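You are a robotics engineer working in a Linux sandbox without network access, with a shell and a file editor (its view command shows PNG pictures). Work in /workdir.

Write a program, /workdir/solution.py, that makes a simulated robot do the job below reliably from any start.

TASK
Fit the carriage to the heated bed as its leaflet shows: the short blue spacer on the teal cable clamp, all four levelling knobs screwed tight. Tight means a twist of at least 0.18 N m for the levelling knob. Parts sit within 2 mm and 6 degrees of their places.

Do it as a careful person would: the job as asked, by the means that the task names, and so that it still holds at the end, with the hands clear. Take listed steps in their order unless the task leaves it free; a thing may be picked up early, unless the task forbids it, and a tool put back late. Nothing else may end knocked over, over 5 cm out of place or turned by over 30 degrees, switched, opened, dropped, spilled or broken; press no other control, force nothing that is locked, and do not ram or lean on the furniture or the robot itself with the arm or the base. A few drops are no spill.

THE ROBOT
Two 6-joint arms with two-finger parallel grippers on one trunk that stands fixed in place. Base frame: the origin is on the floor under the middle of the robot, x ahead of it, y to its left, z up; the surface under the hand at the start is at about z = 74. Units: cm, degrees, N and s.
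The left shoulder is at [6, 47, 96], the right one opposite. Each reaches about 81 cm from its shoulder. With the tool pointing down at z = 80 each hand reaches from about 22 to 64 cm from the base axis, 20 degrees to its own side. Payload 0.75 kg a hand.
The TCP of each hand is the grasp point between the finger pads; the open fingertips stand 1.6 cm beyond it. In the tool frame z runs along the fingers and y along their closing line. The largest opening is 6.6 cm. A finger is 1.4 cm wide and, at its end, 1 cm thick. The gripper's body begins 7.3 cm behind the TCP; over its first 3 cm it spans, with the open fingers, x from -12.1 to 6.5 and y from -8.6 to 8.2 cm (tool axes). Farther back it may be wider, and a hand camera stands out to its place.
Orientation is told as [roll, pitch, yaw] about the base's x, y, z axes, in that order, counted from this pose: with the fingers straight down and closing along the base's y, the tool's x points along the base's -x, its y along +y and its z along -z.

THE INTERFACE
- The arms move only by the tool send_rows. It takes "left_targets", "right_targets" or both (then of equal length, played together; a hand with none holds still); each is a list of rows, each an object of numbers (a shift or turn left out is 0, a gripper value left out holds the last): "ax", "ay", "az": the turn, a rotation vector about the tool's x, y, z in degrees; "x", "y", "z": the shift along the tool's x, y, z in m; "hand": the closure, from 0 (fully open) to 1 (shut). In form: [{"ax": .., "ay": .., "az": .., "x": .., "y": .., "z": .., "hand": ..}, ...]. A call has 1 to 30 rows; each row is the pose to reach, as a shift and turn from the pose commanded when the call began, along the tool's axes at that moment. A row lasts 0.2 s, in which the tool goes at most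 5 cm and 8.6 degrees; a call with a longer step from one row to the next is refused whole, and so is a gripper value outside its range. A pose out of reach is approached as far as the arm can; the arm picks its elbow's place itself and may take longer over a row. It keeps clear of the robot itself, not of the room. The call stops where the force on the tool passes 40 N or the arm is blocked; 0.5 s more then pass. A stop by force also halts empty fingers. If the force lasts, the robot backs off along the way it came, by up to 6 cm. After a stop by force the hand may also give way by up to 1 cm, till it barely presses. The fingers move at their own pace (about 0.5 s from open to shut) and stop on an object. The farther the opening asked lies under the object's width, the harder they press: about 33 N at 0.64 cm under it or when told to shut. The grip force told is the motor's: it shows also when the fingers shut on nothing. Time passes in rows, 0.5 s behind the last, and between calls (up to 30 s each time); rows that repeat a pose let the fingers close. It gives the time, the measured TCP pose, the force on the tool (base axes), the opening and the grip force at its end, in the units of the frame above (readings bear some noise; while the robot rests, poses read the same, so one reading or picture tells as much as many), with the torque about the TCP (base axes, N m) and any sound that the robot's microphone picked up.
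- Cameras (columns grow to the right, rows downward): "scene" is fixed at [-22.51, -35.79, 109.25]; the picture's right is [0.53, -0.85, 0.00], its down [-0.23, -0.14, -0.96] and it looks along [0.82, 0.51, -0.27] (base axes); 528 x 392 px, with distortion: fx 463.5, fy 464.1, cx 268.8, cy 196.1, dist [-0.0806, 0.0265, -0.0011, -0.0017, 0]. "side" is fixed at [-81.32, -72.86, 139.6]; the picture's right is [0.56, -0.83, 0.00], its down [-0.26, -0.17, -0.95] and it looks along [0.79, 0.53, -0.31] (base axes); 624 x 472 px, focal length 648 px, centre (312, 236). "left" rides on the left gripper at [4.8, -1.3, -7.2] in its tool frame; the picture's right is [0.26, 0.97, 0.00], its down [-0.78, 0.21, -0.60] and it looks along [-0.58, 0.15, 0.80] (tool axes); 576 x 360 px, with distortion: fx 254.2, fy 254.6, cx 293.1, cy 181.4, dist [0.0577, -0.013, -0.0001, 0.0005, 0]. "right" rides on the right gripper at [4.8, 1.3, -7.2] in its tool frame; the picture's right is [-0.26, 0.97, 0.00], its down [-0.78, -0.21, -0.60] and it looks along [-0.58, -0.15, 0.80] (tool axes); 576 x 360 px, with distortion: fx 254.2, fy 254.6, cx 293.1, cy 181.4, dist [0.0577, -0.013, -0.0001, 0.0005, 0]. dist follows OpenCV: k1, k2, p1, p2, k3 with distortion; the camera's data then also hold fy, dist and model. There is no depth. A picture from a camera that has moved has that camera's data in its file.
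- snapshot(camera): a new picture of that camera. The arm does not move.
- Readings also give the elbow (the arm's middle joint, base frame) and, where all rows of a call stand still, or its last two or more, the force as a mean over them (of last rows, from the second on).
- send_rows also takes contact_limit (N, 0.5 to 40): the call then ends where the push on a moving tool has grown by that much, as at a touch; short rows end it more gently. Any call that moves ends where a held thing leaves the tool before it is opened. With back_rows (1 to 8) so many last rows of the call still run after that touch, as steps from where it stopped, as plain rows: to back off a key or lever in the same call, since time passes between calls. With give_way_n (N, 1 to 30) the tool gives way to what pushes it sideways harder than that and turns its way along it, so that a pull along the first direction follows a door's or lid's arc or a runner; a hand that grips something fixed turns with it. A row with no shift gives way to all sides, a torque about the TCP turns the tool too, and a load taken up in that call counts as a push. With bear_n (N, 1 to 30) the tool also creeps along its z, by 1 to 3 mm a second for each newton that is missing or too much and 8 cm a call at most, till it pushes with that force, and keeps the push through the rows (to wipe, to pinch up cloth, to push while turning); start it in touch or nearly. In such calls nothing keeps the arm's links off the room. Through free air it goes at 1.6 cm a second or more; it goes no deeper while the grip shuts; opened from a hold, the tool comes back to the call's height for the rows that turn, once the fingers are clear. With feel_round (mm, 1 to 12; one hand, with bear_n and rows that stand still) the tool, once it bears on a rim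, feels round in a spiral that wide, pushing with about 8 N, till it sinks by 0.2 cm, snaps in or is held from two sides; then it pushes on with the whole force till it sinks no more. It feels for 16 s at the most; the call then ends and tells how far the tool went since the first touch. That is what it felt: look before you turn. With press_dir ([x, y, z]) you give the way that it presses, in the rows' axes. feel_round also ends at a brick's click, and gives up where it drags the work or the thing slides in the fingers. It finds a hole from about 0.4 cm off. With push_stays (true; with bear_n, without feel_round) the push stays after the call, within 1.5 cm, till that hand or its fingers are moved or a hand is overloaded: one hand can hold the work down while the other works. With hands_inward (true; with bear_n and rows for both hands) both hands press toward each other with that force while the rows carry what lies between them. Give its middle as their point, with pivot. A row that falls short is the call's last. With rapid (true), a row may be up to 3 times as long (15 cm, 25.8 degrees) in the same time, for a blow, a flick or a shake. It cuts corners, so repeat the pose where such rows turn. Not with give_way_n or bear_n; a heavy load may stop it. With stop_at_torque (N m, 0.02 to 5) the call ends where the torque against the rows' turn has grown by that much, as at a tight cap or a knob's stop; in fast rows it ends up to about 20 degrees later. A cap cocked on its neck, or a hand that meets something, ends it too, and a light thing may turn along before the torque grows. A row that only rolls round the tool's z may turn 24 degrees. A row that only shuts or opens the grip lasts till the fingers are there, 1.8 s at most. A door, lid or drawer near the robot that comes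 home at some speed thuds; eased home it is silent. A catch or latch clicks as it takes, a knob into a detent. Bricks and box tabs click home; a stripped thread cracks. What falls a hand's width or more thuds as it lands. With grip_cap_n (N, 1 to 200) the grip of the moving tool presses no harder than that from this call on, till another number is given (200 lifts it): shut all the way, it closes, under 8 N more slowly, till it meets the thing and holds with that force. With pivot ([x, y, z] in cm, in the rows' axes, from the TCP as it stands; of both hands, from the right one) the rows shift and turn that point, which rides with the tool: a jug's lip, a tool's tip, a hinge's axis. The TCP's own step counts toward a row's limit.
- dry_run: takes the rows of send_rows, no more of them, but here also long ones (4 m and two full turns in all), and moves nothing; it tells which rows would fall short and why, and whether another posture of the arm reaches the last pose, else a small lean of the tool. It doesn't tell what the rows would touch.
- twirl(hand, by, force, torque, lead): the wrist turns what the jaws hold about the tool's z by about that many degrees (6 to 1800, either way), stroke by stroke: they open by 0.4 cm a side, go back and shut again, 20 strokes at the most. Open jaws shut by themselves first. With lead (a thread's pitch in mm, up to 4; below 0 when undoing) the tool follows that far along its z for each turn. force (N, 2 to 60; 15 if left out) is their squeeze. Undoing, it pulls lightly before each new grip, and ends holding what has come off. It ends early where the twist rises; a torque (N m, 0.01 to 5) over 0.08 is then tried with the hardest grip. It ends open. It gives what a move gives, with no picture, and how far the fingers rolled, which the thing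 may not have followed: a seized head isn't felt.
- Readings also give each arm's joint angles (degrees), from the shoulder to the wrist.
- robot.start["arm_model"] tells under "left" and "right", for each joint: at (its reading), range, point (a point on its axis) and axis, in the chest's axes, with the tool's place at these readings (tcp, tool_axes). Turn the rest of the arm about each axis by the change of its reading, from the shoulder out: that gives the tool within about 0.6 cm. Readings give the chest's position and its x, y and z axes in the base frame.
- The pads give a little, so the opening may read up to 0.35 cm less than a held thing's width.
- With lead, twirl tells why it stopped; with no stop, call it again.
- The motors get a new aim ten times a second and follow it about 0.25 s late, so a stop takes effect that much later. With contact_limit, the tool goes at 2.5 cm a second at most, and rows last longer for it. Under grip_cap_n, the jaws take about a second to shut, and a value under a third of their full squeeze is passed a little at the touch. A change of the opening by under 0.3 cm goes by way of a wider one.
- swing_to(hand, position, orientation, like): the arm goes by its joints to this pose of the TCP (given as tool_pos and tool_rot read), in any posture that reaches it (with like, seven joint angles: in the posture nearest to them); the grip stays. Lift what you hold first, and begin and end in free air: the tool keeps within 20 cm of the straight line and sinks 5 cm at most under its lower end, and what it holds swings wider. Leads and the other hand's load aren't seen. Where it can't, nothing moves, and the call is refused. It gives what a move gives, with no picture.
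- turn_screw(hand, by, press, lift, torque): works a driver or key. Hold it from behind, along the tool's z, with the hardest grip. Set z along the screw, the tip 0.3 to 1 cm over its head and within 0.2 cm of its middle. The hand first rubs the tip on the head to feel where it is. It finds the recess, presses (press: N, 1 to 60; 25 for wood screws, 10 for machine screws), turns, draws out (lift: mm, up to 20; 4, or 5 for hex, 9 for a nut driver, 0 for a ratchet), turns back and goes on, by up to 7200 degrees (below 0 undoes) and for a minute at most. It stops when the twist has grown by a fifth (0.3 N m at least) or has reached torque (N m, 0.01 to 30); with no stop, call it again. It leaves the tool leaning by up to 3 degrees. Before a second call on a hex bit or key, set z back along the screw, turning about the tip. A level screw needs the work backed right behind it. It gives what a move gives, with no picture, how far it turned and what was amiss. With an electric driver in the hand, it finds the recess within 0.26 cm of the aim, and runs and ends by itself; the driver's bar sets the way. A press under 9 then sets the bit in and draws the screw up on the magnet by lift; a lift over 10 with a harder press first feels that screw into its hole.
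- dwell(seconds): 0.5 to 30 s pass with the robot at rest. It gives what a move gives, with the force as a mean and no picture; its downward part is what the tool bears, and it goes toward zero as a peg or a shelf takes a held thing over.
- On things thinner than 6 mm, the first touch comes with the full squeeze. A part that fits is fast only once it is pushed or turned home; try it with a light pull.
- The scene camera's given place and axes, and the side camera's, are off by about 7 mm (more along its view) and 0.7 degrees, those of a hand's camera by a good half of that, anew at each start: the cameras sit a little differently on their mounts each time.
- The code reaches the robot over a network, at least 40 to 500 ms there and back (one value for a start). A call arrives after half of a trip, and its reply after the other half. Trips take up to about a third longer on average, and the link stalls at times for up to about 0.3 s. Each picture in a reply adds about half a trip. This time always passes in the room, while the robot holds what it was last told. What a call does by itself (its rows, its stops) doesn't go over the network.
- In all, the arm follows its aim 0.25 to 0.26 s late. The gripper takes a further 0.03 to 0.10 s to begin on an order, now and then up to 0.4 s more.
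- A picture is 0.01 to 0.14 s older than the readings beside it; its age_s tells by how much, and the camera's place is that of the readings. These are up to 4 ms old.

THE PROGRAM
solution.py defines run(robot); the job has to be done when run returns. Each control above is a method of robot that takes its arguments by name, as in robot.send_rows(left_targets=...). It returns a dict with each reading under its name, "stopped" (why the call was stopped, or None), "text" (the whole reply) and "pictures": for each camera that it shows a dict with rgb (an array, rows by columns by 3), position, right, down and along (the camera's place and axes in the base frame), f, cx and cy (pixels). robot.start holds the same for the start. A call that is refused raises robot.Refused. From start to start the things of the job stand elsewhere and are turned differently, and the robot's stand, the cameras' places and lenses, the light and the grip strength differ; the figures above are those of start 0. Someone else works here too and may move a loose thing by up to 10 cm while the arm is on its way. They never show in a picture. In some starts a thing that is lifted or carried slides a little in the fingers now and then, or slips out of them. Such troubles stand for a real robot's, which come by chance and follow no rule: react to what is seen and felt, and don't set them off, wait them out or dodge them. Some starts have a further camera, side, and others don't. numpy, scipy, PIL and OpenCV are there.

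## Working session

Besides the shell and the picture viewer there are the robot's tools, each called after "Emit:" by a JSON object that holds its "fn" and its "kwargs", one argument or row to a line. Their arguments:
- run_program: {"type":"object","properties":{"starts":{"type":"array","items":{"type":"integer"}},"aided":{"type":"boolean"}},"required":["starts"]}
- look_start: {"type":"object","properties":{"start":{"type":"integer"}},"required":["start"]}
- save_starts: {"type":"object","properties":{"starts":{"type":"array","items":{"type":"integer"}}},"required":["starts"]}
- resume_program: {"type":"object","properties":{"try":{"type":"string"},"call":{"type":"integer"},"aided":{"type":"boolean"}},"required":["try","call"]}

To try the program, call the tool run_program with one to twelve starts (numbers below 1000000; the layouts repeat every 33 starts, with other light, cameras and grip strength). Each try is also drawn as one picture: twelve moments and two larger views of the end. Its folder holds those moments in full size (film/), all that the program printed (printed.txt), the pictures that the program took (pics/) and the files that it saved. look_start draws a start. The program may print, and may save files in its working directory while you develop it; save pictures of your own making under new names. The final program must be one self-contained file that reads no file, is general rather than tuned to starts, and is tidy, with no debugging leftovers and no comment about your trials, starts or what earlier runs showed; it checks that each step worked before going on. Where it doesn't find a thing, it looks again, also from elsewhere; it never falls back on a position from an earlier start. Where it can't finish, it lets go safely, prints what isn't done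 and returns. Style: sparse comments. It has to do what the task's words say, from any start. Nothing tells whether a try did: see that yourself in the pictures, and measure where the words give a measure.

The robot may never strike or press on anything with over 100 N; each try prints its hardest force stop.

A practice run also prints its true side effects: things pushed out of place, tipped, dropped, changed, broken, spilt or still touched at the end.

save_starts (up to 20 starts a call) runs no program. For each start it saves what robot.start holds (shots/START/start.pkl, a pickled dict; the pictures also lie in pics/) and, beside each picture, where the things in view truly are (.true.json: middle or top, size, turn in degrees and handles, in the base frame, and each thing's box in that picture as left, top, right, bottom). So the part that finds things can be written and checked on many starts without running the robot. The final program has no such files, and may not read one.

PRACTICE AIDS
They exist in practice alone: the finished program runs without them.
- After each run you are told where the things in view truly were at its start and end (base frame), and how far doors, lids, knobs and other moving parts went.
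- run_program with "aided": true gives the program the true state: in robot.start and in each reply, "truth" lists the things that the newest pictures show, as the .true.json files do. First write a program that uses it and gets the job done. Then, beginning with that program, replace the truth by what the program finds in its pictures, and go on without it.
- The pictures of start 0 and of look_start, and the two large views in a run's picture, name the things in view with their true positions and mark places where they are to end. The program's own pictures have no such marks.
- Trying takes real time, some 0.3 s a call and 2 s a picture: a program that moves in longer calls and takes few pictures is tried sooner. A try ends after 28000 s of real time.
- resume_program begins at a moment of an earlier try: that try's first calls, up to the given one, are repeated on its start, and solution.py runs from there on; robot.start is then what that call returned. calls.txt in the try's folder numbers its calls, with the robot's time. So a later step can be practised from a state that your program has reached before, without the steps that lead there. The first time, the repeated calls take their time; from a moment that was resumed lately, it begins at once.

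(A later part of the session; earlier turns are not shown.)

```bash
cd /workdir && ls && wc -l src/* && cat src/d_arm.py
```

```text
dev
pics
runs
shots
solution.py
src
start0
tmp
  106 src/a_geom.py
  191 src/b_view.py
  130 src/c_models.py
  258 src/c_parts.py
  301 src/d_arm.py
  147 src/e_rig.py
   88 src/f_room.py
  258 src/g_job.py
  471 src/h_job.py
   16 src/i_run.py
 1966 total


# ---------------------------------------------------------------- the arms

FULL_GAP = 6.6
JOINTS = [0, 1, 3, 4, 5, 6]
APPROACH_WAY = np.array([1, 1, 1, 1, -1, 1])
SHOULDER = np.array([0, 1, 0, 0, 0, 0])
JOINT_TOLERANCE = np.array([0.025, 0.03, 0.04, 0.05, 0.05, 0.15])


class Trouble(Exception):
    """A step did not go as intended."""


class Chain:
    """Kinematics of one arm; joint angles are in degrees, counted as on the left arm."""

    def __init__(self, start, side):
        model = start["arm_model"][side]
        chest = np.array(start["chest position"])
        self.signs = np.ones(6) if side == "left" else np.array([-1, 1, 1, -1, 1, -1])
        self.home = np.array(model["at"])[JOINTS] * self.signs
        self.low, self.high = np.sort(np.array(model["range"])[JOINTS].T * self.signs, 0)
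        self.points = np.array(model["point"])[JOINTS] + chest
        self.axes = unit(np.array(model["axis"])[JOINTS]) * self.signs[:, None]
        self.skews = [np.cross(np.eye(3), a) for a in self.axes]
        self.tool = pose(model["tcp"] + chest, np.transpose(model["tool_axes"]))
        self.shoulder = self.points[1]

    def links(self, q):
        frames = [np.eye(4)]
        for K, point, angle in zip(self.skews, self.points, (q - self.home) * DEG):
            step = np.eye(4)
            step[:3, :3] += np.sin(angle) * K + (1 - np.cos(angle)) * K @ K
            step[:3, 3] = point - step[:3, :3] @ point
            frames.append(frames[-1] @ step)
        return frames[1:]

    def forward(self, q):
        return self.links(q)[-1] @ self.tool

    def jacobian(self, q):
        frames = self.links(q)
        tcp = (frames[-1] @ self.tool)[:3, 3]
        axes = np.array([F[:3, :3] @ a for F, a in zip(frames, self.axes)])
        points = np.array([carry(F, p) for F, p in zip(frames, self.points)])
        return np.r_[np.cross(axes, tcp - points).T, axes.T] * DEG

    def solve(self, T, q):
        """Joint angles for a pose, starting from q; None where there are none."""
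        q = np.array(q, float)
        for _ in range(40):
            error = difference(T, self.forward(q))
            if np.abs(error).max() < 1e-5:
                q[5] = wrap(q[5])
                return q
            step = np.linalg.lstsq(self.jacobian(q), error, rcond=None)[0]
            q += step * min(1, 30 / np.abs(step[:5]).max())
            q[2] = np.clip(q[2], 3, 175)
        return None

    def posture(self, T):
        """Joint angles for a pose, with elbow and wrist well bent; None where it is out of reach."""
        bearing = heading(T[:3, 3] - 20 * T[:3, 2] - self.shoulder)
        q = self.solve(T, [-bearing, 25, 70, 0, 80, 0])
        if q is None or q[2] < 20 or q[4] < 18 or (q < self.low + 4).any() or (q > self.high - 4).any():
            return None
        return q

    def stretch(self, poses):
        return norm(poses[..., :3, 3] - 20 * poses[..., :3, 2] - self.shoulder)


class Slack:
    """How far each joint's command has to lead it: a sag, plus friction either way."""

    SCATTER = np.array([0.06, 0.13, 0.2, 0.13, 0.22, 0.18])

    def __init__(self):
        self.terms = np.array([[0, 0.12], [-0.65, 1.1], [0.05, 0.4], [0, 0.08], [-0.1, 0.3], [0, 0.15]])
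        self.doubt = np.array([np.diag([s, 0.6 * s]) ** 2 for s in (0.15, 0.5, 0.3, 0.2, 0.25, 0.2)])

    def lead(self, way):
        return self.terms[:, 0] + way * self.terms[:, 1]

    def drift(self, amount):
        self.doubt += np.diag([1, 0.1]) * np.square(amount * self.SCATTER)[:, None, None]

    def learn(self, way, lead, moved):
        error = lead - self.lead(way)
        for j in np.flatnonzero(way * moved > 0.25):
            h = np.array([1, way[j]])
            gain = self.doubt[j] @ h / (h @ self.doubt[j] @ h + self.SCATTER[j] ** 2)
            self.terms[j] += gain * np.clip(error[j], -1, 1)
            self.doubt[j] -= np.outer(gain, h @ self.doubt[j])
        self.terms[:, 1] = np.clip(self.terms[:, 1], 0.03, 2.0)


def told_pose(reply, side):
    spin = Rotation.from_euler("xyz", reply[side + "_tool_rot"], degrees=True).as_matrix()
    return pose(reply[side + "_tool_pos"], spin @ TOOL_DOWN)


def row(twist, gap):
    values = dict(zip(("x", "y", "z", "ax", "ay", "az"), map(float, twist * np.repeat([0.01, 1 / DEG], 3))))
    return values if gap is None else dict(values, hand=float(np.clip(1 - gap / FULL_GAP, 0, 1)))


class Arm:
    """One arm. Goals are true poses: joint errors and slack are made up for here."""

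    def __init__(self, robot, side):
        self.robot, self.side = robot, side
        self.chain = Chain(robot.start, side)
        self.slack = Slack()
        self.errors = np.zeros(6)
        self.hand = inverse(nominal_mount(1 if side == "left" else -1))  # the tool, seen from its camera
        self.gains = np.ones(3)
        self.q = self.last_seen = self.chain.home
        self.read(robot.start)
        self.aim, self.aimed = told_pose(robot.start, side), self.q
        self.unsure = True  # the commanded pose is known only roughly

    def read(self, reply):
        self.reply = reply
        self.gap = reply[self.side + "_finger_gap"]
        self.twist = reply[self.side + "_wrist_torque"][2]
        angles = np.array(reply[self.side + "_joint angles"])[JOINTS] * self.chain.signs
        self.q = self.joints(told_pose(reply, self.side), angles)

    def call(self, control, **arguments):
        try:
            self.read(control(**arguments))
        except self.robot.Refused as refusal:
            raise Trouble(f"a move was refused: {refusal}") from refusal

    def joints(self, told, near):
        q = self.chain.solve(told, near)
        return near if q is None else q

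    @property
    def tool(self):
        return self.chain.forward(self.q + self.errors)

    def camera(self, q):
        return self.chain.forward(q + self.errors) @ inverse(self.hand)

    def snap(self):
        view = View(self.robot.snapshot(camera=self.side)["pictures"][self.side], self.gains)
        view.arm, view.gap, view.q, view.camera = self, self.gap, self.q, self.camera(self.q)
        view.hide(self.hand, finger_hulls(self.gap))
        return view

    def bearing(self, point):
        return heading(point[:3] - self.chain.shoulder)

    def viewpoint(self, target, aside, back, height):
        """An upright tool pose within reach from which the camera faces the target."""
        place = target - back * level(self.bearing(target) + aside) + height * UP
        for _ in range(40):
            T = upright(place, heading(target - place))
            if self.chain.posture(T) is not None and self.chain.posture(T)[2] > 30:
                return T
            place = place - level(self.bearing(place))
        raise Trouble(f"the {self.side} arm can't look there")

    def path(self, start, goal, step):
        """Joint angles along a straight line; the wrist rolls evenly."""
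        end = self.chain.posture(goal)
        if end is None:
            raise Trouble(f"a pose is out of the {self.side} arm's reach")
        first = self.chain.forward(start)
        lean = between(first[:3, 2], goal[:3, 2])
        count = max(norm(goal[:3, 3] - first[:3, 3]), norm(difference(goal, first)[3:]) * 20,
                    abs(end[5] - start[5]) * 0.35, lean * 0.5) / step
        points, q = [], start
        for share in np.linspace(0, 1, int(count) + 2)[1:-1]:
            axis = first[:3, 2] + share * (goal[:3, 2] - first[:3, 2])
            now = self.chain.forward(q)[:3, :3]
            place = first[:3, 3] + share * (goal[:3, 3] - first[:3, 3])
            q = self.joints(pose(place, swing(now[:, 2], axis) @ now), q).copy()
            q[5] = start[5] + share * (end[5] - start[5])
            points.append(q)
        return points + [end]

    def route(self, goals, step):
        points = [self.q + self.errors]
        for goal in goals:
            points += self.path(points[-1], goal, step)
        return np.array(points[1:])

    def move(self, *goals, step=3.0, gap=None, rest=2):
        """Passes through the goals along straight lines."""
        before, held, way, aims = self.q, self.q, np.zeros(6), []
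        for q in self.route(goals, step) - self.errors:
            moving = np.abs(q - held) > JOINT_TOLERANCE
            way, held = np.where(moving, np.sign(q - held), way), np.where(moving, q, held)
            aims.append(held + self.slack.lead(way))
        self.send(aims + aims[-1:] * rest, gap)
        self.slack.drift(min(0.03 * np.abs(self.q - before)[1:3].sum(), 1.0))

    def lift(self, height):
        self.move(shifted(self.tool, height * UP), step=1.2)
        if self.unsure:
            self.reset()

    def approach(self, goal, drop=1.0, free=True, gap=None):
        """Comes down on a pose with every joint's slack taken up the same way."""
        end, above = (self.chain.posture(shifted(goal, h * UP)) for h in (0, drop))
        if end is None or above is None:
            raise Trouble(f"a pose is out of the {self.side} arm's reach")
        way = APPROACH_WAY
        above[[0, 3, 5]] = end[[0, 3, 5]]
        above[2] = min(above[2], end[2])
        back = above - way * [0.7, 0.8, 1.0, 1.3, 1.0, 1.3]
        first = back + self.slack.lead(-way)
        line = np.r_[np.linspace(back, above, 5), np.linspace(above, end, int(drop / 0.3) + 2)[1:], [end]]
        aims = np.r_[[first, first], line + self.slack.lead(way)] - self.errors
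        self.send([(self.aimed + aims[0]) / 2, *aims], gap)
        if free:
            self.slack.drift(0.3)
            self.slack.learn(way, self.aimed - self.q, way)
        return difference(self.tool, goal)

    def sink(self, depth):
        """Goes on straight down after an approach."""
        q = self.q + self.errors
        change = self.joints(shifted(self.tool, -depth * UP), q) - q
        steps = np.r_[np.linspace(0, 1, int(depth / 0.2) + 2)[1:], np.ones(4)]
        self.send(self.aimed + np.outer(steps, change))

    def seek(self):
        """Bears down and feels round till the held thing drops in."""
        down = [float(x) for x in self.aim[:3, :3].T @ -UP]
        if self.play([row(np.zeros(6), None)] * 3, self.aimed, self.aim, bear_n=4, feel_round=3, press_dir=down):
            self.reset()

    def reset(self):
        """Makes the measured pose the commanded one."""
        self.aimed, self.aim, self.unsure = self.q, told_pose(self.reply, self.side), False
        self.call(self.robot.swing_to, hand=self.side, position=self.reply[self.side + "_tool_pos"],
                  orientation=self.reply[self.side + "_tool_rot"], like=self.reply[self.side + "_joint angles"])
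        note("reset", self.aimed - self.q, felt(self))  #D

    def ease(self):
        """Stays where it is and stops pushing."""
        self.send([self.q + self.slack.lead(0)] * 2)

    def bear(self, degrees):
        """Bears down from the shoulder, by that much more than its slack."""
        if self.unsure:
            self.reset()
        self.send([self.q + self.slack.lead(SHOULDER) + degrees * SHOULDER] * 2)

    def regrip(self, place, gap, degrees):
        """Lets go, settles upright no lower than a point, rolls and grips again."""
        q = self.joints(upright(place, heading(-self.tool[:, 0])), self.q + self.errors) - self.errors
        self.send([self.q + self.slack.lead(0)] * 3 + [q + self.slack.lead(-SHOULDER)] * 2, gap)
        self.roll(degrees, shut=True)

    def send(self, aims, gap=None):
        """Commands a run of joint angles as rows."""
        poses, q, T = [], self.aimed, self.aim
        for aim in aims:
            error = difference(self.chain.forward(aim), T)
            count = int(max(norm(error[:3]) / 4.6, norm(error[3:]) / DEG / 8)) + 1
            poses += [(p, self.chain.forward(p)) for p in np.linspace(q, aim, count + 1)[1:]]
            q, T = poses[-1]
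        while poses:
            batch, poses = poses[:20], poses[20:]
            if not self.play([row(to_twist(inverse(self.aim) @ T), gap) for _, T in batch], *batch[-1]):
                raise Trouble(f"the {self.side} arm was stopped: {self.reply['stopped']}")
            if np.abs(self.aimed - self.q)[:5].max() > 9:
                self.reset()
                raise Trouble(f"the {self.side} arm didn't follow")

    def play(self, rows, aimed, aim, **options):
        self.call(self.robot.send_rows, **{self.side + "_targets": rows}, **options)
        if self.reply["stopped"]:
            note("STOPPED", felt(self))  #D
            aimed, aim, self.unsure = self.q, told_pose(self.reply, self.side), True
            self.slack.drift(1)
        self.aimed, self.aim = aimed, aim
        return not self.reply["stopped"]

    def roll(self, degrees, pace=23.5, shut=False, **options):
        """Turns the wrist alone; with `shut`, grips at the end."""
        rows = [{"az": float(a)} for a in np.linspace(0, degrees, int(abs(degrees) / pace) + 2)[1:]]
        rows += [rows[-1], dict(rows[-1], hand=1.0)] * shut
        aim = self.aim @ pose(rotation=turn(UP, degrees))
        return self.play(rows, self.joints(aim, self.aimed - (0, 0, 0, 0, 0, degrees)), aim, **options)

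    def rest(self):
        self.call(self.robot.dwell, seconds=0.5)

    def fingers(self, gap):
        self.send([self.aimed] * 2, gap)

    def holds(self, kind):
        return abs(self.gap - kind.width + 0.15) < 0.45
```

```bash
cd /workdir && cat src/h_job.py src/i_run.py
```

```text
# ---------------------------------------------------------------- the job

PITCH, KNOB_CAUGHT = 0.07, 2.64
FREE_RUN = (KNOB_CAUGHT - DECK) / PITCH * 360 - 600  # degrees that a knob surely spins freely
ROLL_LIMIT = 163
AMPLE_TWIST = 0.42  # as read, with the wrist's friction


def seated(kind, screw):
    return Thing(kind, pose(SCREWS[screw] + (kind.seat + kind.height / 2) * UP))


class Job(Bench):

    # ---- planning

    def stage(self):
        return STAGE + DECK * UP * len(of(CARRIAGE, self.fitted))

    def stance(self, arm, kind, held, foot, drop, reach, blocks):
        """Cost and bed-frame pose of the best way to stand a held part on a point of the bed."""
        places = np.array([ON_SCREWS @ pose(rotation=turn(UP, a)) for a in (0, 180)]
                          if kind is CARRIAGE else stances(kind, held, foot))
        tools = self.rig.bed @ places @ inverse(held)
        eyes = (places @ inverse(held) @ inverse(arm.hand))[:, :3, 3]
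        costs = strain(arm, tools, reach) + norm(eyes[:, :2]) / 4 + 8 * ramp(eyes[:, 2] - places[:, 2, 3], 7, 3) ** 2
        if kind is KNOB and drop > 0:
            roll = wrist_roll(arm, tools)
            costs += np.where(roll < -20, np.inf, 2 * ramp(roll, 60, -20))
        costs += squeeze(clearance(shifted(tools, -drop * UP), gripper_points(kind.opening), blocks))
        k = cheapest(arm, tools, costs)
        return (np.inf, None) if k is None else (costs[k], places[k])

    def destination(self, arm, kind, held, screws, blocks=()):
        """Cost, pose and screw for a held part; the screw is None where it has to be set down first."""
        if kind is CARRIAGE:
            return *self.stance(arm, kind, held, None, 0, WORK_REACH, blocks), 0
        lean = lean_of(held)
        cost, place = self.stance(arm, kind, held, self.stage(), -0.15, PICK_REACH, blocks)
        options = [(cost / 2 + 14 + max(-32 - lean, lean - 42, 0) / 3, place, None)]
        if kind is KNOB and abs(lean) < 6 and abs(held[0, 3]) < 0.3:
            held = pose(held[:3, 3], TOOL_DOWN)
        elif kind is KNOB or not -33 < lean < 36:
            screws = []
        for screw in screws:
            tip = SCREWS[screw] + SCREW_TOP * UP
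            drop = SCREW_TOP - kind.seat - 0.2 * (kind is not KNOB)
            options.append((*self.stance(arm, kind, held, tip, drop, WORK_REACH, blocks), screw))
        return min(options, key=lambda option: option[0])

    def plan(self, thing, screws):
        """Cost, arm and in-hand pose of the best way to pick a thing up."""
        kind, blocks = thing.kind, self.blocks(but=thing)
        tools, leans = grasps(thing)
        tools[:, 2, 3] -= self.height_error(thing, blocks)
        room = squeeze(clearance(tools, gripper_points(kind.opening), blocks)) + 1.5 * (np.arange(len(tools)) % 2)
        tools[:, 2, 3] += self.height_error(thing, blocks)
        best = (np.inf, None, None)
        for arm in self.rig.arms:
            costs = strain(arm, tools, PICK_REACH) + room + 2 * (arm is not self.working)
            for lean in sorted(set(leans), key=lambda lean: costs[leans == lean].min()):
                k = cheapest(arm, tools, np.where((leans == lean) & (costs < best[0]), costs, np.inf))
                if k is not None:
                    held = inverse(tools[k]) @ thing.pose
                    cost = costs[k] + self.destination(arm, kind, kind.squared(held), screws)[0]
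                    best = min(best, (cost, arm, held), key=lambda option: option[0])
        return best

    def height_error(self, thing, blocks):
        """How far a thing that lies flat seems to be above what bears it."""
        if thing.kind is CARRIAGE or 0.1 < thing.pose[2, 2] < 0.99:
            return 0
        foot = pose(thing.place - thing.kind.rise(thing.pose[:3, 2]) * UP)
        return np.clip(clearance(foot[None], np.zeros((1, 3)), blocks)[0] / 3, -1, 1)

    def choose(self, kind, screws):
        for lookouts in (LOOKOUTS, MORE_LOOKOUTS):
            if not of(kind, self.loose):
                self.mirages = []
                self.survey(lookouts, kind)
        options = []
        for thing in of(kind, self.loose):
            cost, arm, _ = self.plan(thing, screws)
            x, y, _ = carry(inverse(self.home), thing.place)
            cost = min(cost, 60) + 40 * (x > 21.5) + np.hypot(x + 8, y + 3) / 6 + 25 * thing.tries
            options.append((cost, arm, thing))
        if not options:
            raise Trouble(f"no {kind.name} was found")
        _, arm, thing = min(options, key=lambda option: option[0])
        thing.tries += 1
        return arm or self.nearer(thing.place), thing

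    # ---- handling

    def pick(self, arm, thing, held):
        kind = thing.kind
        self.use(arm)
        self.travel(arm, shifted(thing.pose @ inverse(held), 4.5 * UP), gap=kind.opening, rest=0)
        arm.approach(shifted(thing.pose @ inverse(held), 2.4 * UP))
        view = self.snap(arm)
        fit = kind.fit(view, inverse(view.camera), thing.pose, spread([0.4, 0.4, 0.25], 2))
        note("hover", kind.name, fit.pose[:3, 3] - thing.place, fit.hits, fit.share, "lean", lean_of(held), arm.side)  #D
        if fit.share < 0.45:
            thing.range = 20
            self.notice(view)
            raise Trouble(f"the {kind.name} is no longer there")
        thing.pose = fit.pose if kind is CARRIAGE else pose(fit.pose[:3, 3], thing.pose[:3, :3])
        goal = thing.pose @ inverse(held)
        for _ in range(3):
            miss = arm.approach(goal, 2.4, free=False)[:3]
            note("at", miss @ goal[:3, :3], felt(arm))  #D
            if (np.abs(miss @ goal[:3, :3]) < (0.17, 0.35, 0.25)).all():
                break
            arm.slack.drift(1)
            arm.slack.learn(APPROACH_WAY, arm.aimed - arm.q, APPROACH_WAY * (miss[2] < 0.1))
        held = inverse(arm.tool) @ thing.pose
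        held[1, 3] = 0
        arm.fingers(0)
        if not arm.holds(kind):
            raise Trouble(f"the {kind.name} wasn't caught ({arm.gap:.2f} cm)")
        self.loose.remove(thing)
        self.held, self.origin = Thing(kind, kind.squared(held)), (thing, arm.tool)
        arm.lift(4)
        self.snap(arm)
        note("picked", held, self.held.pose, self.held.fit.hits, self.held.fit.share, felt(arm))  #D

    def fetch(self, kind, screws):
        """Gets a part into a hand that can fit it: the arm, the part's pose there, and its screw."""
        arm, thing = self.choose(kind, screws)
        for _ in range(4):
            self.inspect(arm, thing)
            self.leave_if_on_screw(thing)
            cost, arm, held = self.plan(thing, screws)
            note("plan", kind.name, float(cost), arm and arm.side, held)  #D
            if arm is None:
                raise Trouble(f"there is no way to take hold of a {kind.name}")
            self.pick(arm, thing, held)
            cost, place, screw = self.destination(arm, kind, self.held.pose, screws, self.blocks())
            note("destination", float(cost), place, screw)  #D
            if place is None:
                raise Trouble(f"the {kind.name} can't be brought to the bed")
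            if screw is not None:
                return arm, place, screw
            thing = self.set_down(arm, place)
            arm = self.plan(thing, screws)[1] or arm
        raise Trouble(f"no good hold on a {kind.name} was found")

    def leave_if_on_screw(self, thing):
        aside = norm((SCREWS - carry(inverse(self.rig.bed), thing.place))[:, :2])
        if thing.kind is not CARRIAGE and aside.min() < 0.4 and thing.pose[2, 2] > 0.99:
            if aside.argmin() in self.free_screws(thing.kind):
                self.pending = seated(thing.kind, aside.argmin())
            self.loose.remove(thing)
            raise Trouble(f"the {thing.kind.name} is on a screw already")

    def tool_for(self, place):
        held = self.held.pose
        if self.held.kind is KNOB and abs(lean_of(held)) < 6:
            held = pose(held[:3, 3], TOOL_DOWN)
        return self.rig.bed @ place @ inverse(held)

    def offset(self, arm, place):
        """How far the held thing is from a place: sideways, at the worst of its holes, and upward."""
        holes = SCREWS if self.held.kind is CARRIAGE else -self.held.kind.height / 2 * UP[None]
        miss = carry(inverse(self.rig.bed) @ arm.tool @ self.held.pose, holes) - carry(place, holes)
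        note("   offset", miss.mean(0), norm(miss[:, :2]).max(), miss[:, 2] if len(miss) > 1 else "", "held", self.held.pose[:3, 3], lean_of(self.held.pose), self.held.fit.hits, self.held.fit.share, "bed", self.rig.fit.hits, self.rig.fit.share, "F", np.array(arm.reply[arm.side + "_contact_force"]), truth(self.held.kind.name, arm.tool[:3, 3]), truth("heated bed", arm.tool[:3, 3]))  #D
        return norm(miss[:, :2]).max(), miss[:, 2]

    def bring(self, arm, place):
        for last in (False, True):
            self.travel(arm, shifted(self.tool_for(place), 2.3 * UP), rest=0)
            arm.approach(shifted(self.tool_for(place), 1.3 * UP))
            if self.sight(arm) or last:
                return
            self.find_bed(arm)

    def align(self, arm, place, tolerance):
        """Holds the thing just over a place; gives its height there."""
        for attempt in range(6):
            arm.approach(shifted(self.tool_for(place), HOVER * UP))
            self.sight(arm)
            aside, above = self.offset(arm, place)
            touching = above.max() < 0.05
            if aside < tolerance + 0.03 * attempt + 0.1 * touching and above.max() < HOVER + 0.35:
                return max(above.mean(), 0)
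        raise Trouble(f"the {self.held.kind.name} couldn't be brought over its place")

    def let_go(self, arm):
        arm.ease()
        arm.fingers(min(arm.gap + 1.6, FULL_GAP))
        self.held = None
        arm.lift(3.5)

    def set_down(self, arm, place):
        thing = Thing(self.held.kind, pose(carry(self.rig.bed, place[:3, 3])))
        self.bring(arm, place)
        arm.sink(self.align(arm, place, 0.3) + 0.1)
        self.rig.loosen(0.05, 0.3)
        self.loose.append(thing)
        self.let_go(arm)
        return thing

    def put_back(self, arm):
        thing, tool = self.origin
        arm.lift(2.5)
        self.travel(arm, shifted(tool, 3.4 * UP))
        arm.approach(tool, 2.4, free=False)
        self.loose.append(thing)
        self.let_go(arm)

    def lies(self, arm, place, within, below):
        """Whether the held thing, pressed down, is centred on a place and no higher than `below`."""
        self.rig.loosen(0.1, 0.5)
        within += 0.15 * (not self.sight(arm))
        aside, above = self.offset(arm, place)
        return aside < within and above.max() < below

    def lower(self, arm, place, push, depth):
        """Brings the held thing down over the screws' tips till it has gone on by `depth`."""
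        self.bring(arm, place)
        for _ in range(3):
            arm.sink(self.align(arm, place, 0.1) + push)
            if self.lies(arm, place, 0.55, -depth):
                return
            arm.seek()
            if self.lies(arm, place, 0.55, -depth):
                return
            arm.lift(2)
        raise Trouble(f"the {self.held.kind.name} didn't go on")

    def start_thread(self, arm, place):
        """Presses the held knob on its screw's tip and gives it a first turn; tells how far."""
        self.bring(arm, place)
        for _ in range(4):
            arm.sink(self.align(arm, place, 0.1) + 0.55)
            if self.lies(arm, place, 0.22, 0.25):
                start = arm.q[5]
                arm.roll(arm.aimed[5] + ROLL_LIMIT)
                if self.lies(arm, place, 0.35, 0.25):
                    return start - arm.q[5]
                arm.ease()
                arm.roll(arm.aimed[5] - ROLL_LIMIT)
            arm.lift(2)
        raise Trouble("the knob didn't take the thread")

    def shows(self, view, part):
        """Whether a picture shows a part in its seat."""
        fit = part.kind.fit(view, inverse(view.camera) @ self.rig.bed, part.pose, spread(0.2, 2))
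        miss = fit.pose[:3, 3] - part.place
        note("confirm", view.on_bed, part.kind.name, miss, between(fit.pose[:3, 2], UP), fit.hits, fit.share, truth(part.kind.name, carry(self.rig.bed, part.place)), truth("heated bed", miss))  #D
        miss[2] -= 0 if part.tight else np.clip(miss[2], 0, KNOB_CAUGHT - DECK)
        return view.on_bed and fit.share > 0.45 and norm(miss) < 0.3 and between(fit.pose[:3, 2], UP) < 5

    def views_of(self, arm, part):
        yield self.snap(arm, search=True)
        for aside in (0, 50, -50):
            view = self.look(arm, carry(self.rig.bed, part.place), aside, 6, 9)
            yield view if view.on_bed else self.look(arm, self.rig.bed[:3, 3], aside, 9, 15, search=True)

    def confirm(self, arm):
        """Lists the part that was being fitted as fitted, if a picture shows it so."""
        part, self.pending = self.pending, None
        self.rig.loosen(0.1, 0.5)
        self.fitted.append(part)
        if not any(self.shows(view, part) for view in self.views_of(arm, part)):
            self.fitted.remove(part)
        return part in self.fitted

    def free_screws(self, *kinds):
        taken = [t.place for t in self.fitted if t.kind in kinds]
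        return [k for k, screw in enumerate(SCREWS) if all(norm((place - screw)[:2]) > 1 for place in taken)]

    # ---- the leaflet's steps

    def fit_spacer(self, kind):
        screws = [k for k in self.free_screws(TALL, SHORT) if (k == 0) == (kind is SHORT)]
        arm, place, screw = self.fetch(kind, screws)
        self.pending = seated(kind, screw)
        self.lower(arm, place, 0.8, 0.4)

    def fit_carriage(self, kind):
        arm, seat, _ = self.fetch(kind, [])
        self.pending = Thing(kind, seat)
        self.lower(arm, shifted(seat, (SCREW_TOP - SPACER_TOP) * UP), 0.95, 0.5)

    def fit_knob(self, kind):
        slack = [t for t in of(KNOB, self.fitted) if not t.tight]
        if slack:
            arm, turned = self.retake(slack[0]), FREE_RUN
        else:
            arm, place, screw = self.fetch(kind, self.within_reach(self.free_screws(KNOB)))
            self.pending = seated(kind, screw)
            turned = self.start_thread(arm, place)
        self.origin = None
        self.tighten(arm, carry(self.rig.bed, self.pending.place), turned)
        self.pending.tight = True

    def retake(self, knob):
        """Grips a knob that is on its screw already."""
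        self.within_reach([norm(SCREWS - knob.place).argmin()])
        arm = self.nearer(carry(self.rig.bed, knob.place))
        self.look(arm, carry(self.rig.bed, knob.place), 0, 6, 9)
        place = carry(self.rig.bed, knob.place) + 1.5 * UP
        goal = upright(place, arm.bearing(place))
        self.travel(arm, shifted(goal, 3.4 * UP), gap=KNOB.opening)
        arm.approach(goal, 2.4, free=False)
        arm.fingers(0)
        self.fitted.remove(knob)
        self.pending = knob
        return arm

    def tighten(self, arm, seat, turned):
        """Screws the held knob down, stroke by stroke, till it resists."""
        while turned < 2 * FREE_RUN + 1200:
            if arm.q[5] < 25 - ROLL_LIMIT:
                height = 1.25 + max(0, KNOB_CAUGHT - DECK - turned * PITCH / 360)
                arm.regrip(seat + height * UP, KNOB.width + 0.9, arm.aimed[5] - ROLL_LIMIT)
            if not arm.holds(KNOB):
                raise Trouble("the knob left the fingers")
            arm.bear(0.15)
            start, late = arm.q[5], turned + arm.q[5] + ROLL_LIMIT > FREE_RUN
            ended = not arm.roll(arm.aimed[5] + ROLL_LIMIT, 12 if late else 23.5, stop_at_torque=0.13)
            turned += start - arm.q[5]
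            note("stroke", float(turned), arm.twist, arm.tool[:3, 3] - seat, felt(arm), truth("knob", arm.tool[:3, 3]), truth("heated bed", arm.tool[:3, 3]))  #D
            if ended and self.firm(arm):
                return
        raise Trouble("a knob didn't get tight")

    def firm(self, arm):
        """Turns on in small steps, pressing the bed down; True once the twist is ample."""
        arm.bear(0.5)
        for _ in range(10):
            if arm.aimed[5] < -ROLL_LIMIT - 3 or not arm.roll(5) or not arm.holds(KNOB):
                break
            note("firm", arm.twist, arm.q[5], arm.aimed[5], felt(arm), truth("knob", arm.tool[:3, 3]), truth("heated bed", arm.tool[:3, 3]))  #D
            if arm.twist > AMPLE_TWIST:
                return True
        return False

    # ---- shifting the bed

    def served(self, bed, shifts, screws):
        """For each shift of the bed, which screws one upright hand can reach, along with the stage."""
        def reaches(arm, point, limit):
            return arm.chain.stretch(upright(carry(bed, point + 4.5 * UP), 0) + moves) < limit

        moves = np.zeros((len(shifts), 4, 4))
        moves[:, :3, 3] = shifts
        borne = [carry(inverse(self.home), carry(bed, SCREWS[k]) + shifts)[:, 0] > -13 for k in screws]
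        return np.transpose([on & np.any([reaches(arm, SCREWS[k], WORK_REACH - 0.4) & reaches(arm, STAGE, PICK_REACH - 0.7)
                                          for arm in self.rig.arms], 0) for k, on in zip(screws, borne)])

    def within_reach(self, screws):
        """The screws whose knobs can be fitted now; slides the bed where there are none."""
        for last in (False, False, True):
            now = self.served(self.rig.bed, np.zeros((1, 3)), screws)[0]
            if now.any():
                return [k for k, served in zip(screws, now) if served]
            if last:
                raise Trouble("a screw is out of reach")
            shifts = grid(np.arange(-11.5, 1, 0.5), np.arange(-9, 4.1, 0.5), [0]) @ self.home[:3, :3].T
            places, doubt = self.home[:3, 3] + shifts, grid((-0.9, 0.9), (-0.9, 0.9), [0])
            count = np.all([self.served(self.home, shifts + d, screws) for d in doubt], 0).sum(1)
            costs = norm(places - self.rig.bed[:3, 3]) - 30 * (count > 0) - 3 * count
            for thing in self.loose:
                costs += 8 * (np.abs(thing.place - places)[:, :2].max(1) < PLATE_HALF + 2.3)
            self.slide(shifted(self.home, shifts[costs.argmin()]))

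    def slide(self, goal):
        """Slides the bed over the board by the carriage's belt block."""
        carriage = of(CARRIAGE, self.fitted)[0]
        tools = grasps(Thing(CARRIAGE, self.rig.bed @ carriage.pose))[0][::2]
        ends = goal @ inverse(self.rig.bed) @ tools
        room = squeeze(clearance(tools, gripper_points(CARRIAGE.opening), self.blocks(but=carriage)))
        options = []
        for arm in self.rig.arms:
            costs = strain(arm, tools, PICK_REACH - 0.5) + strain(arm, ends, PICK_REACH - 0.5) + room
            k = cheapest(arm, tools, costs)
            if k is not None:
                options.append((costs[k], arm, inverse(self.rig.bed) @ tools[k]))
        if not options:
            raise Trouble("the bed can't be shifted")
        _, arm, grasp = min(options, key=lambda option: option[0])
        note("slide", goal[:3, 3] - self.rig.bed[:3, 3], arm.side, grasp)  #D
        self.use(arm)
        self.travel(arm, shifted(self.rig.bed @ grasp, 3.5 * UP), gap=CARRIAGE.opening)
        self.sight(arm)
        arm.approach(self.rig.bed @ grasp, 2.4, free=False)
        arm.fingers(0)
        if not arm.holds(CARRIAGE):
            raise Trouble("the belt block wasn't caught")
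        grasp = inverse(self.rig.bed) @ arm.tool
        aim = goal @ grasp
        for _ in range(3):
            arm.move(aim, step=0.5)
            miss = difference(goal @ grasp, arm.tool) * (1, 1, 0, 0, 0, 1)
            note("sliding", miss, felt(arm), truth("heated bed", goal[:3, 3]))  #D
            if norm(miss[:2]) < 0.35 or arm.chain.posture(shifted(aim, miss[:3])) is None:
                break
            aim = shifted(aim, np.clip(miss[:3], -1.2, 1.2))
        moved = arm.tool @ inverse(grasp)
        self.rig.bed = pose((*moved[:2, 3], goal[2, 3]), turn(UP, heading(moved[:, 0]) - heading(goal[:, 0])) @ goal[:3, :3])
        self.rig.loosen(0.4, 2)
        arm.ease()
        arm.fingers(CARRIAGE.opening)
        arm.lift(4)
        if not self.sight(arm):
            self.find_bed(arm)
        note("slid", self.rig.bed[:3, 3] - goal[:3, 3], truth("heated bed", goal[:3, 3]))  #D

    # ---- the whole

    def free_hand(self):
        arm = self.working
        if self.held and self.origin and arm.holds(self.held.kind):
            self.put_back(arm)
        else:
            self.let_go(arm)

    def recover(self):
        """Frees the hand after a mishap and takes stock of the bed."""
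        self.free_hand()
        self.rig.loosen(0.3, 1)
        if self.pending:
            self.confirm(self.working)
        if not self.look(self.working, self.rig.bed[:3, 3], 0, 9, 13).on_bed:
            self.find_bed(self.working)

    def to_do(self):
        """The kinds of part still to be fitted, in the leaflet's order."""
        return [kind for kind, count in COUNTS.items() if sum(t.tight for t in of(kind, self.fitted)) < count]

    def next_step(self):
        """Fits one part, or at the end puts the bed back in its place; False when all is done."""
        away = difference(self.rig.bed, self.home)
        if self.to_do():
            kind = self.to_do()[0]
            checkpoint(self, kind.name)  #D
            {CARRIAGE: self.fit_carriage, KNOB: self.fit_knob}.get(kind, self.fit_spacer)(kind)
            self.let_go(self.working)
            if not self.confirm(self.working):
                raise Trouble(f"a {kind.name} isn't in its place")
        elif norm(away[:2]) > 3 or abs(away[5]) > 15 * DEG:
            self.slide(self.home)
        else:
            return False
        return True

    def work(self):
        mishaps = 0
        for _ in range(60):
            try:
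                if mishaps:
                    self.recover()
                if not self.next_step():
                    return
                mishaps = 0
            except Trouble as trouble:
                note("TROUBLE", trouble)  #D
                mishaps += 1
                if mishaps > 7:
                    raise
        raise Trouble("too much went wrong")

    def withdraw(self):
        """Ends with empty hands, clear of the work."""
        if self.held or self.working.gap < FULL_GAP - 0.3:
            self.free_hand()
        self.park(self.working)


def run(robot):
    job = Job(robot)
    try:
        job.calibrate()
        job.survey(LOOKOUTS)
        job.work()
    except Trouble as trouble:
        print(f"Stopped: {trouble}.")
    try:
        job.withdraw()
    except Trouble as trouble:
        print(f"The hands may not be clear: {trouble}.")
    left = ", ".join(kind.name for kind in job.to_do())
    print(f"Not done: {left}." if left else "The carriage is fitted and all four knobs are tight.")
```

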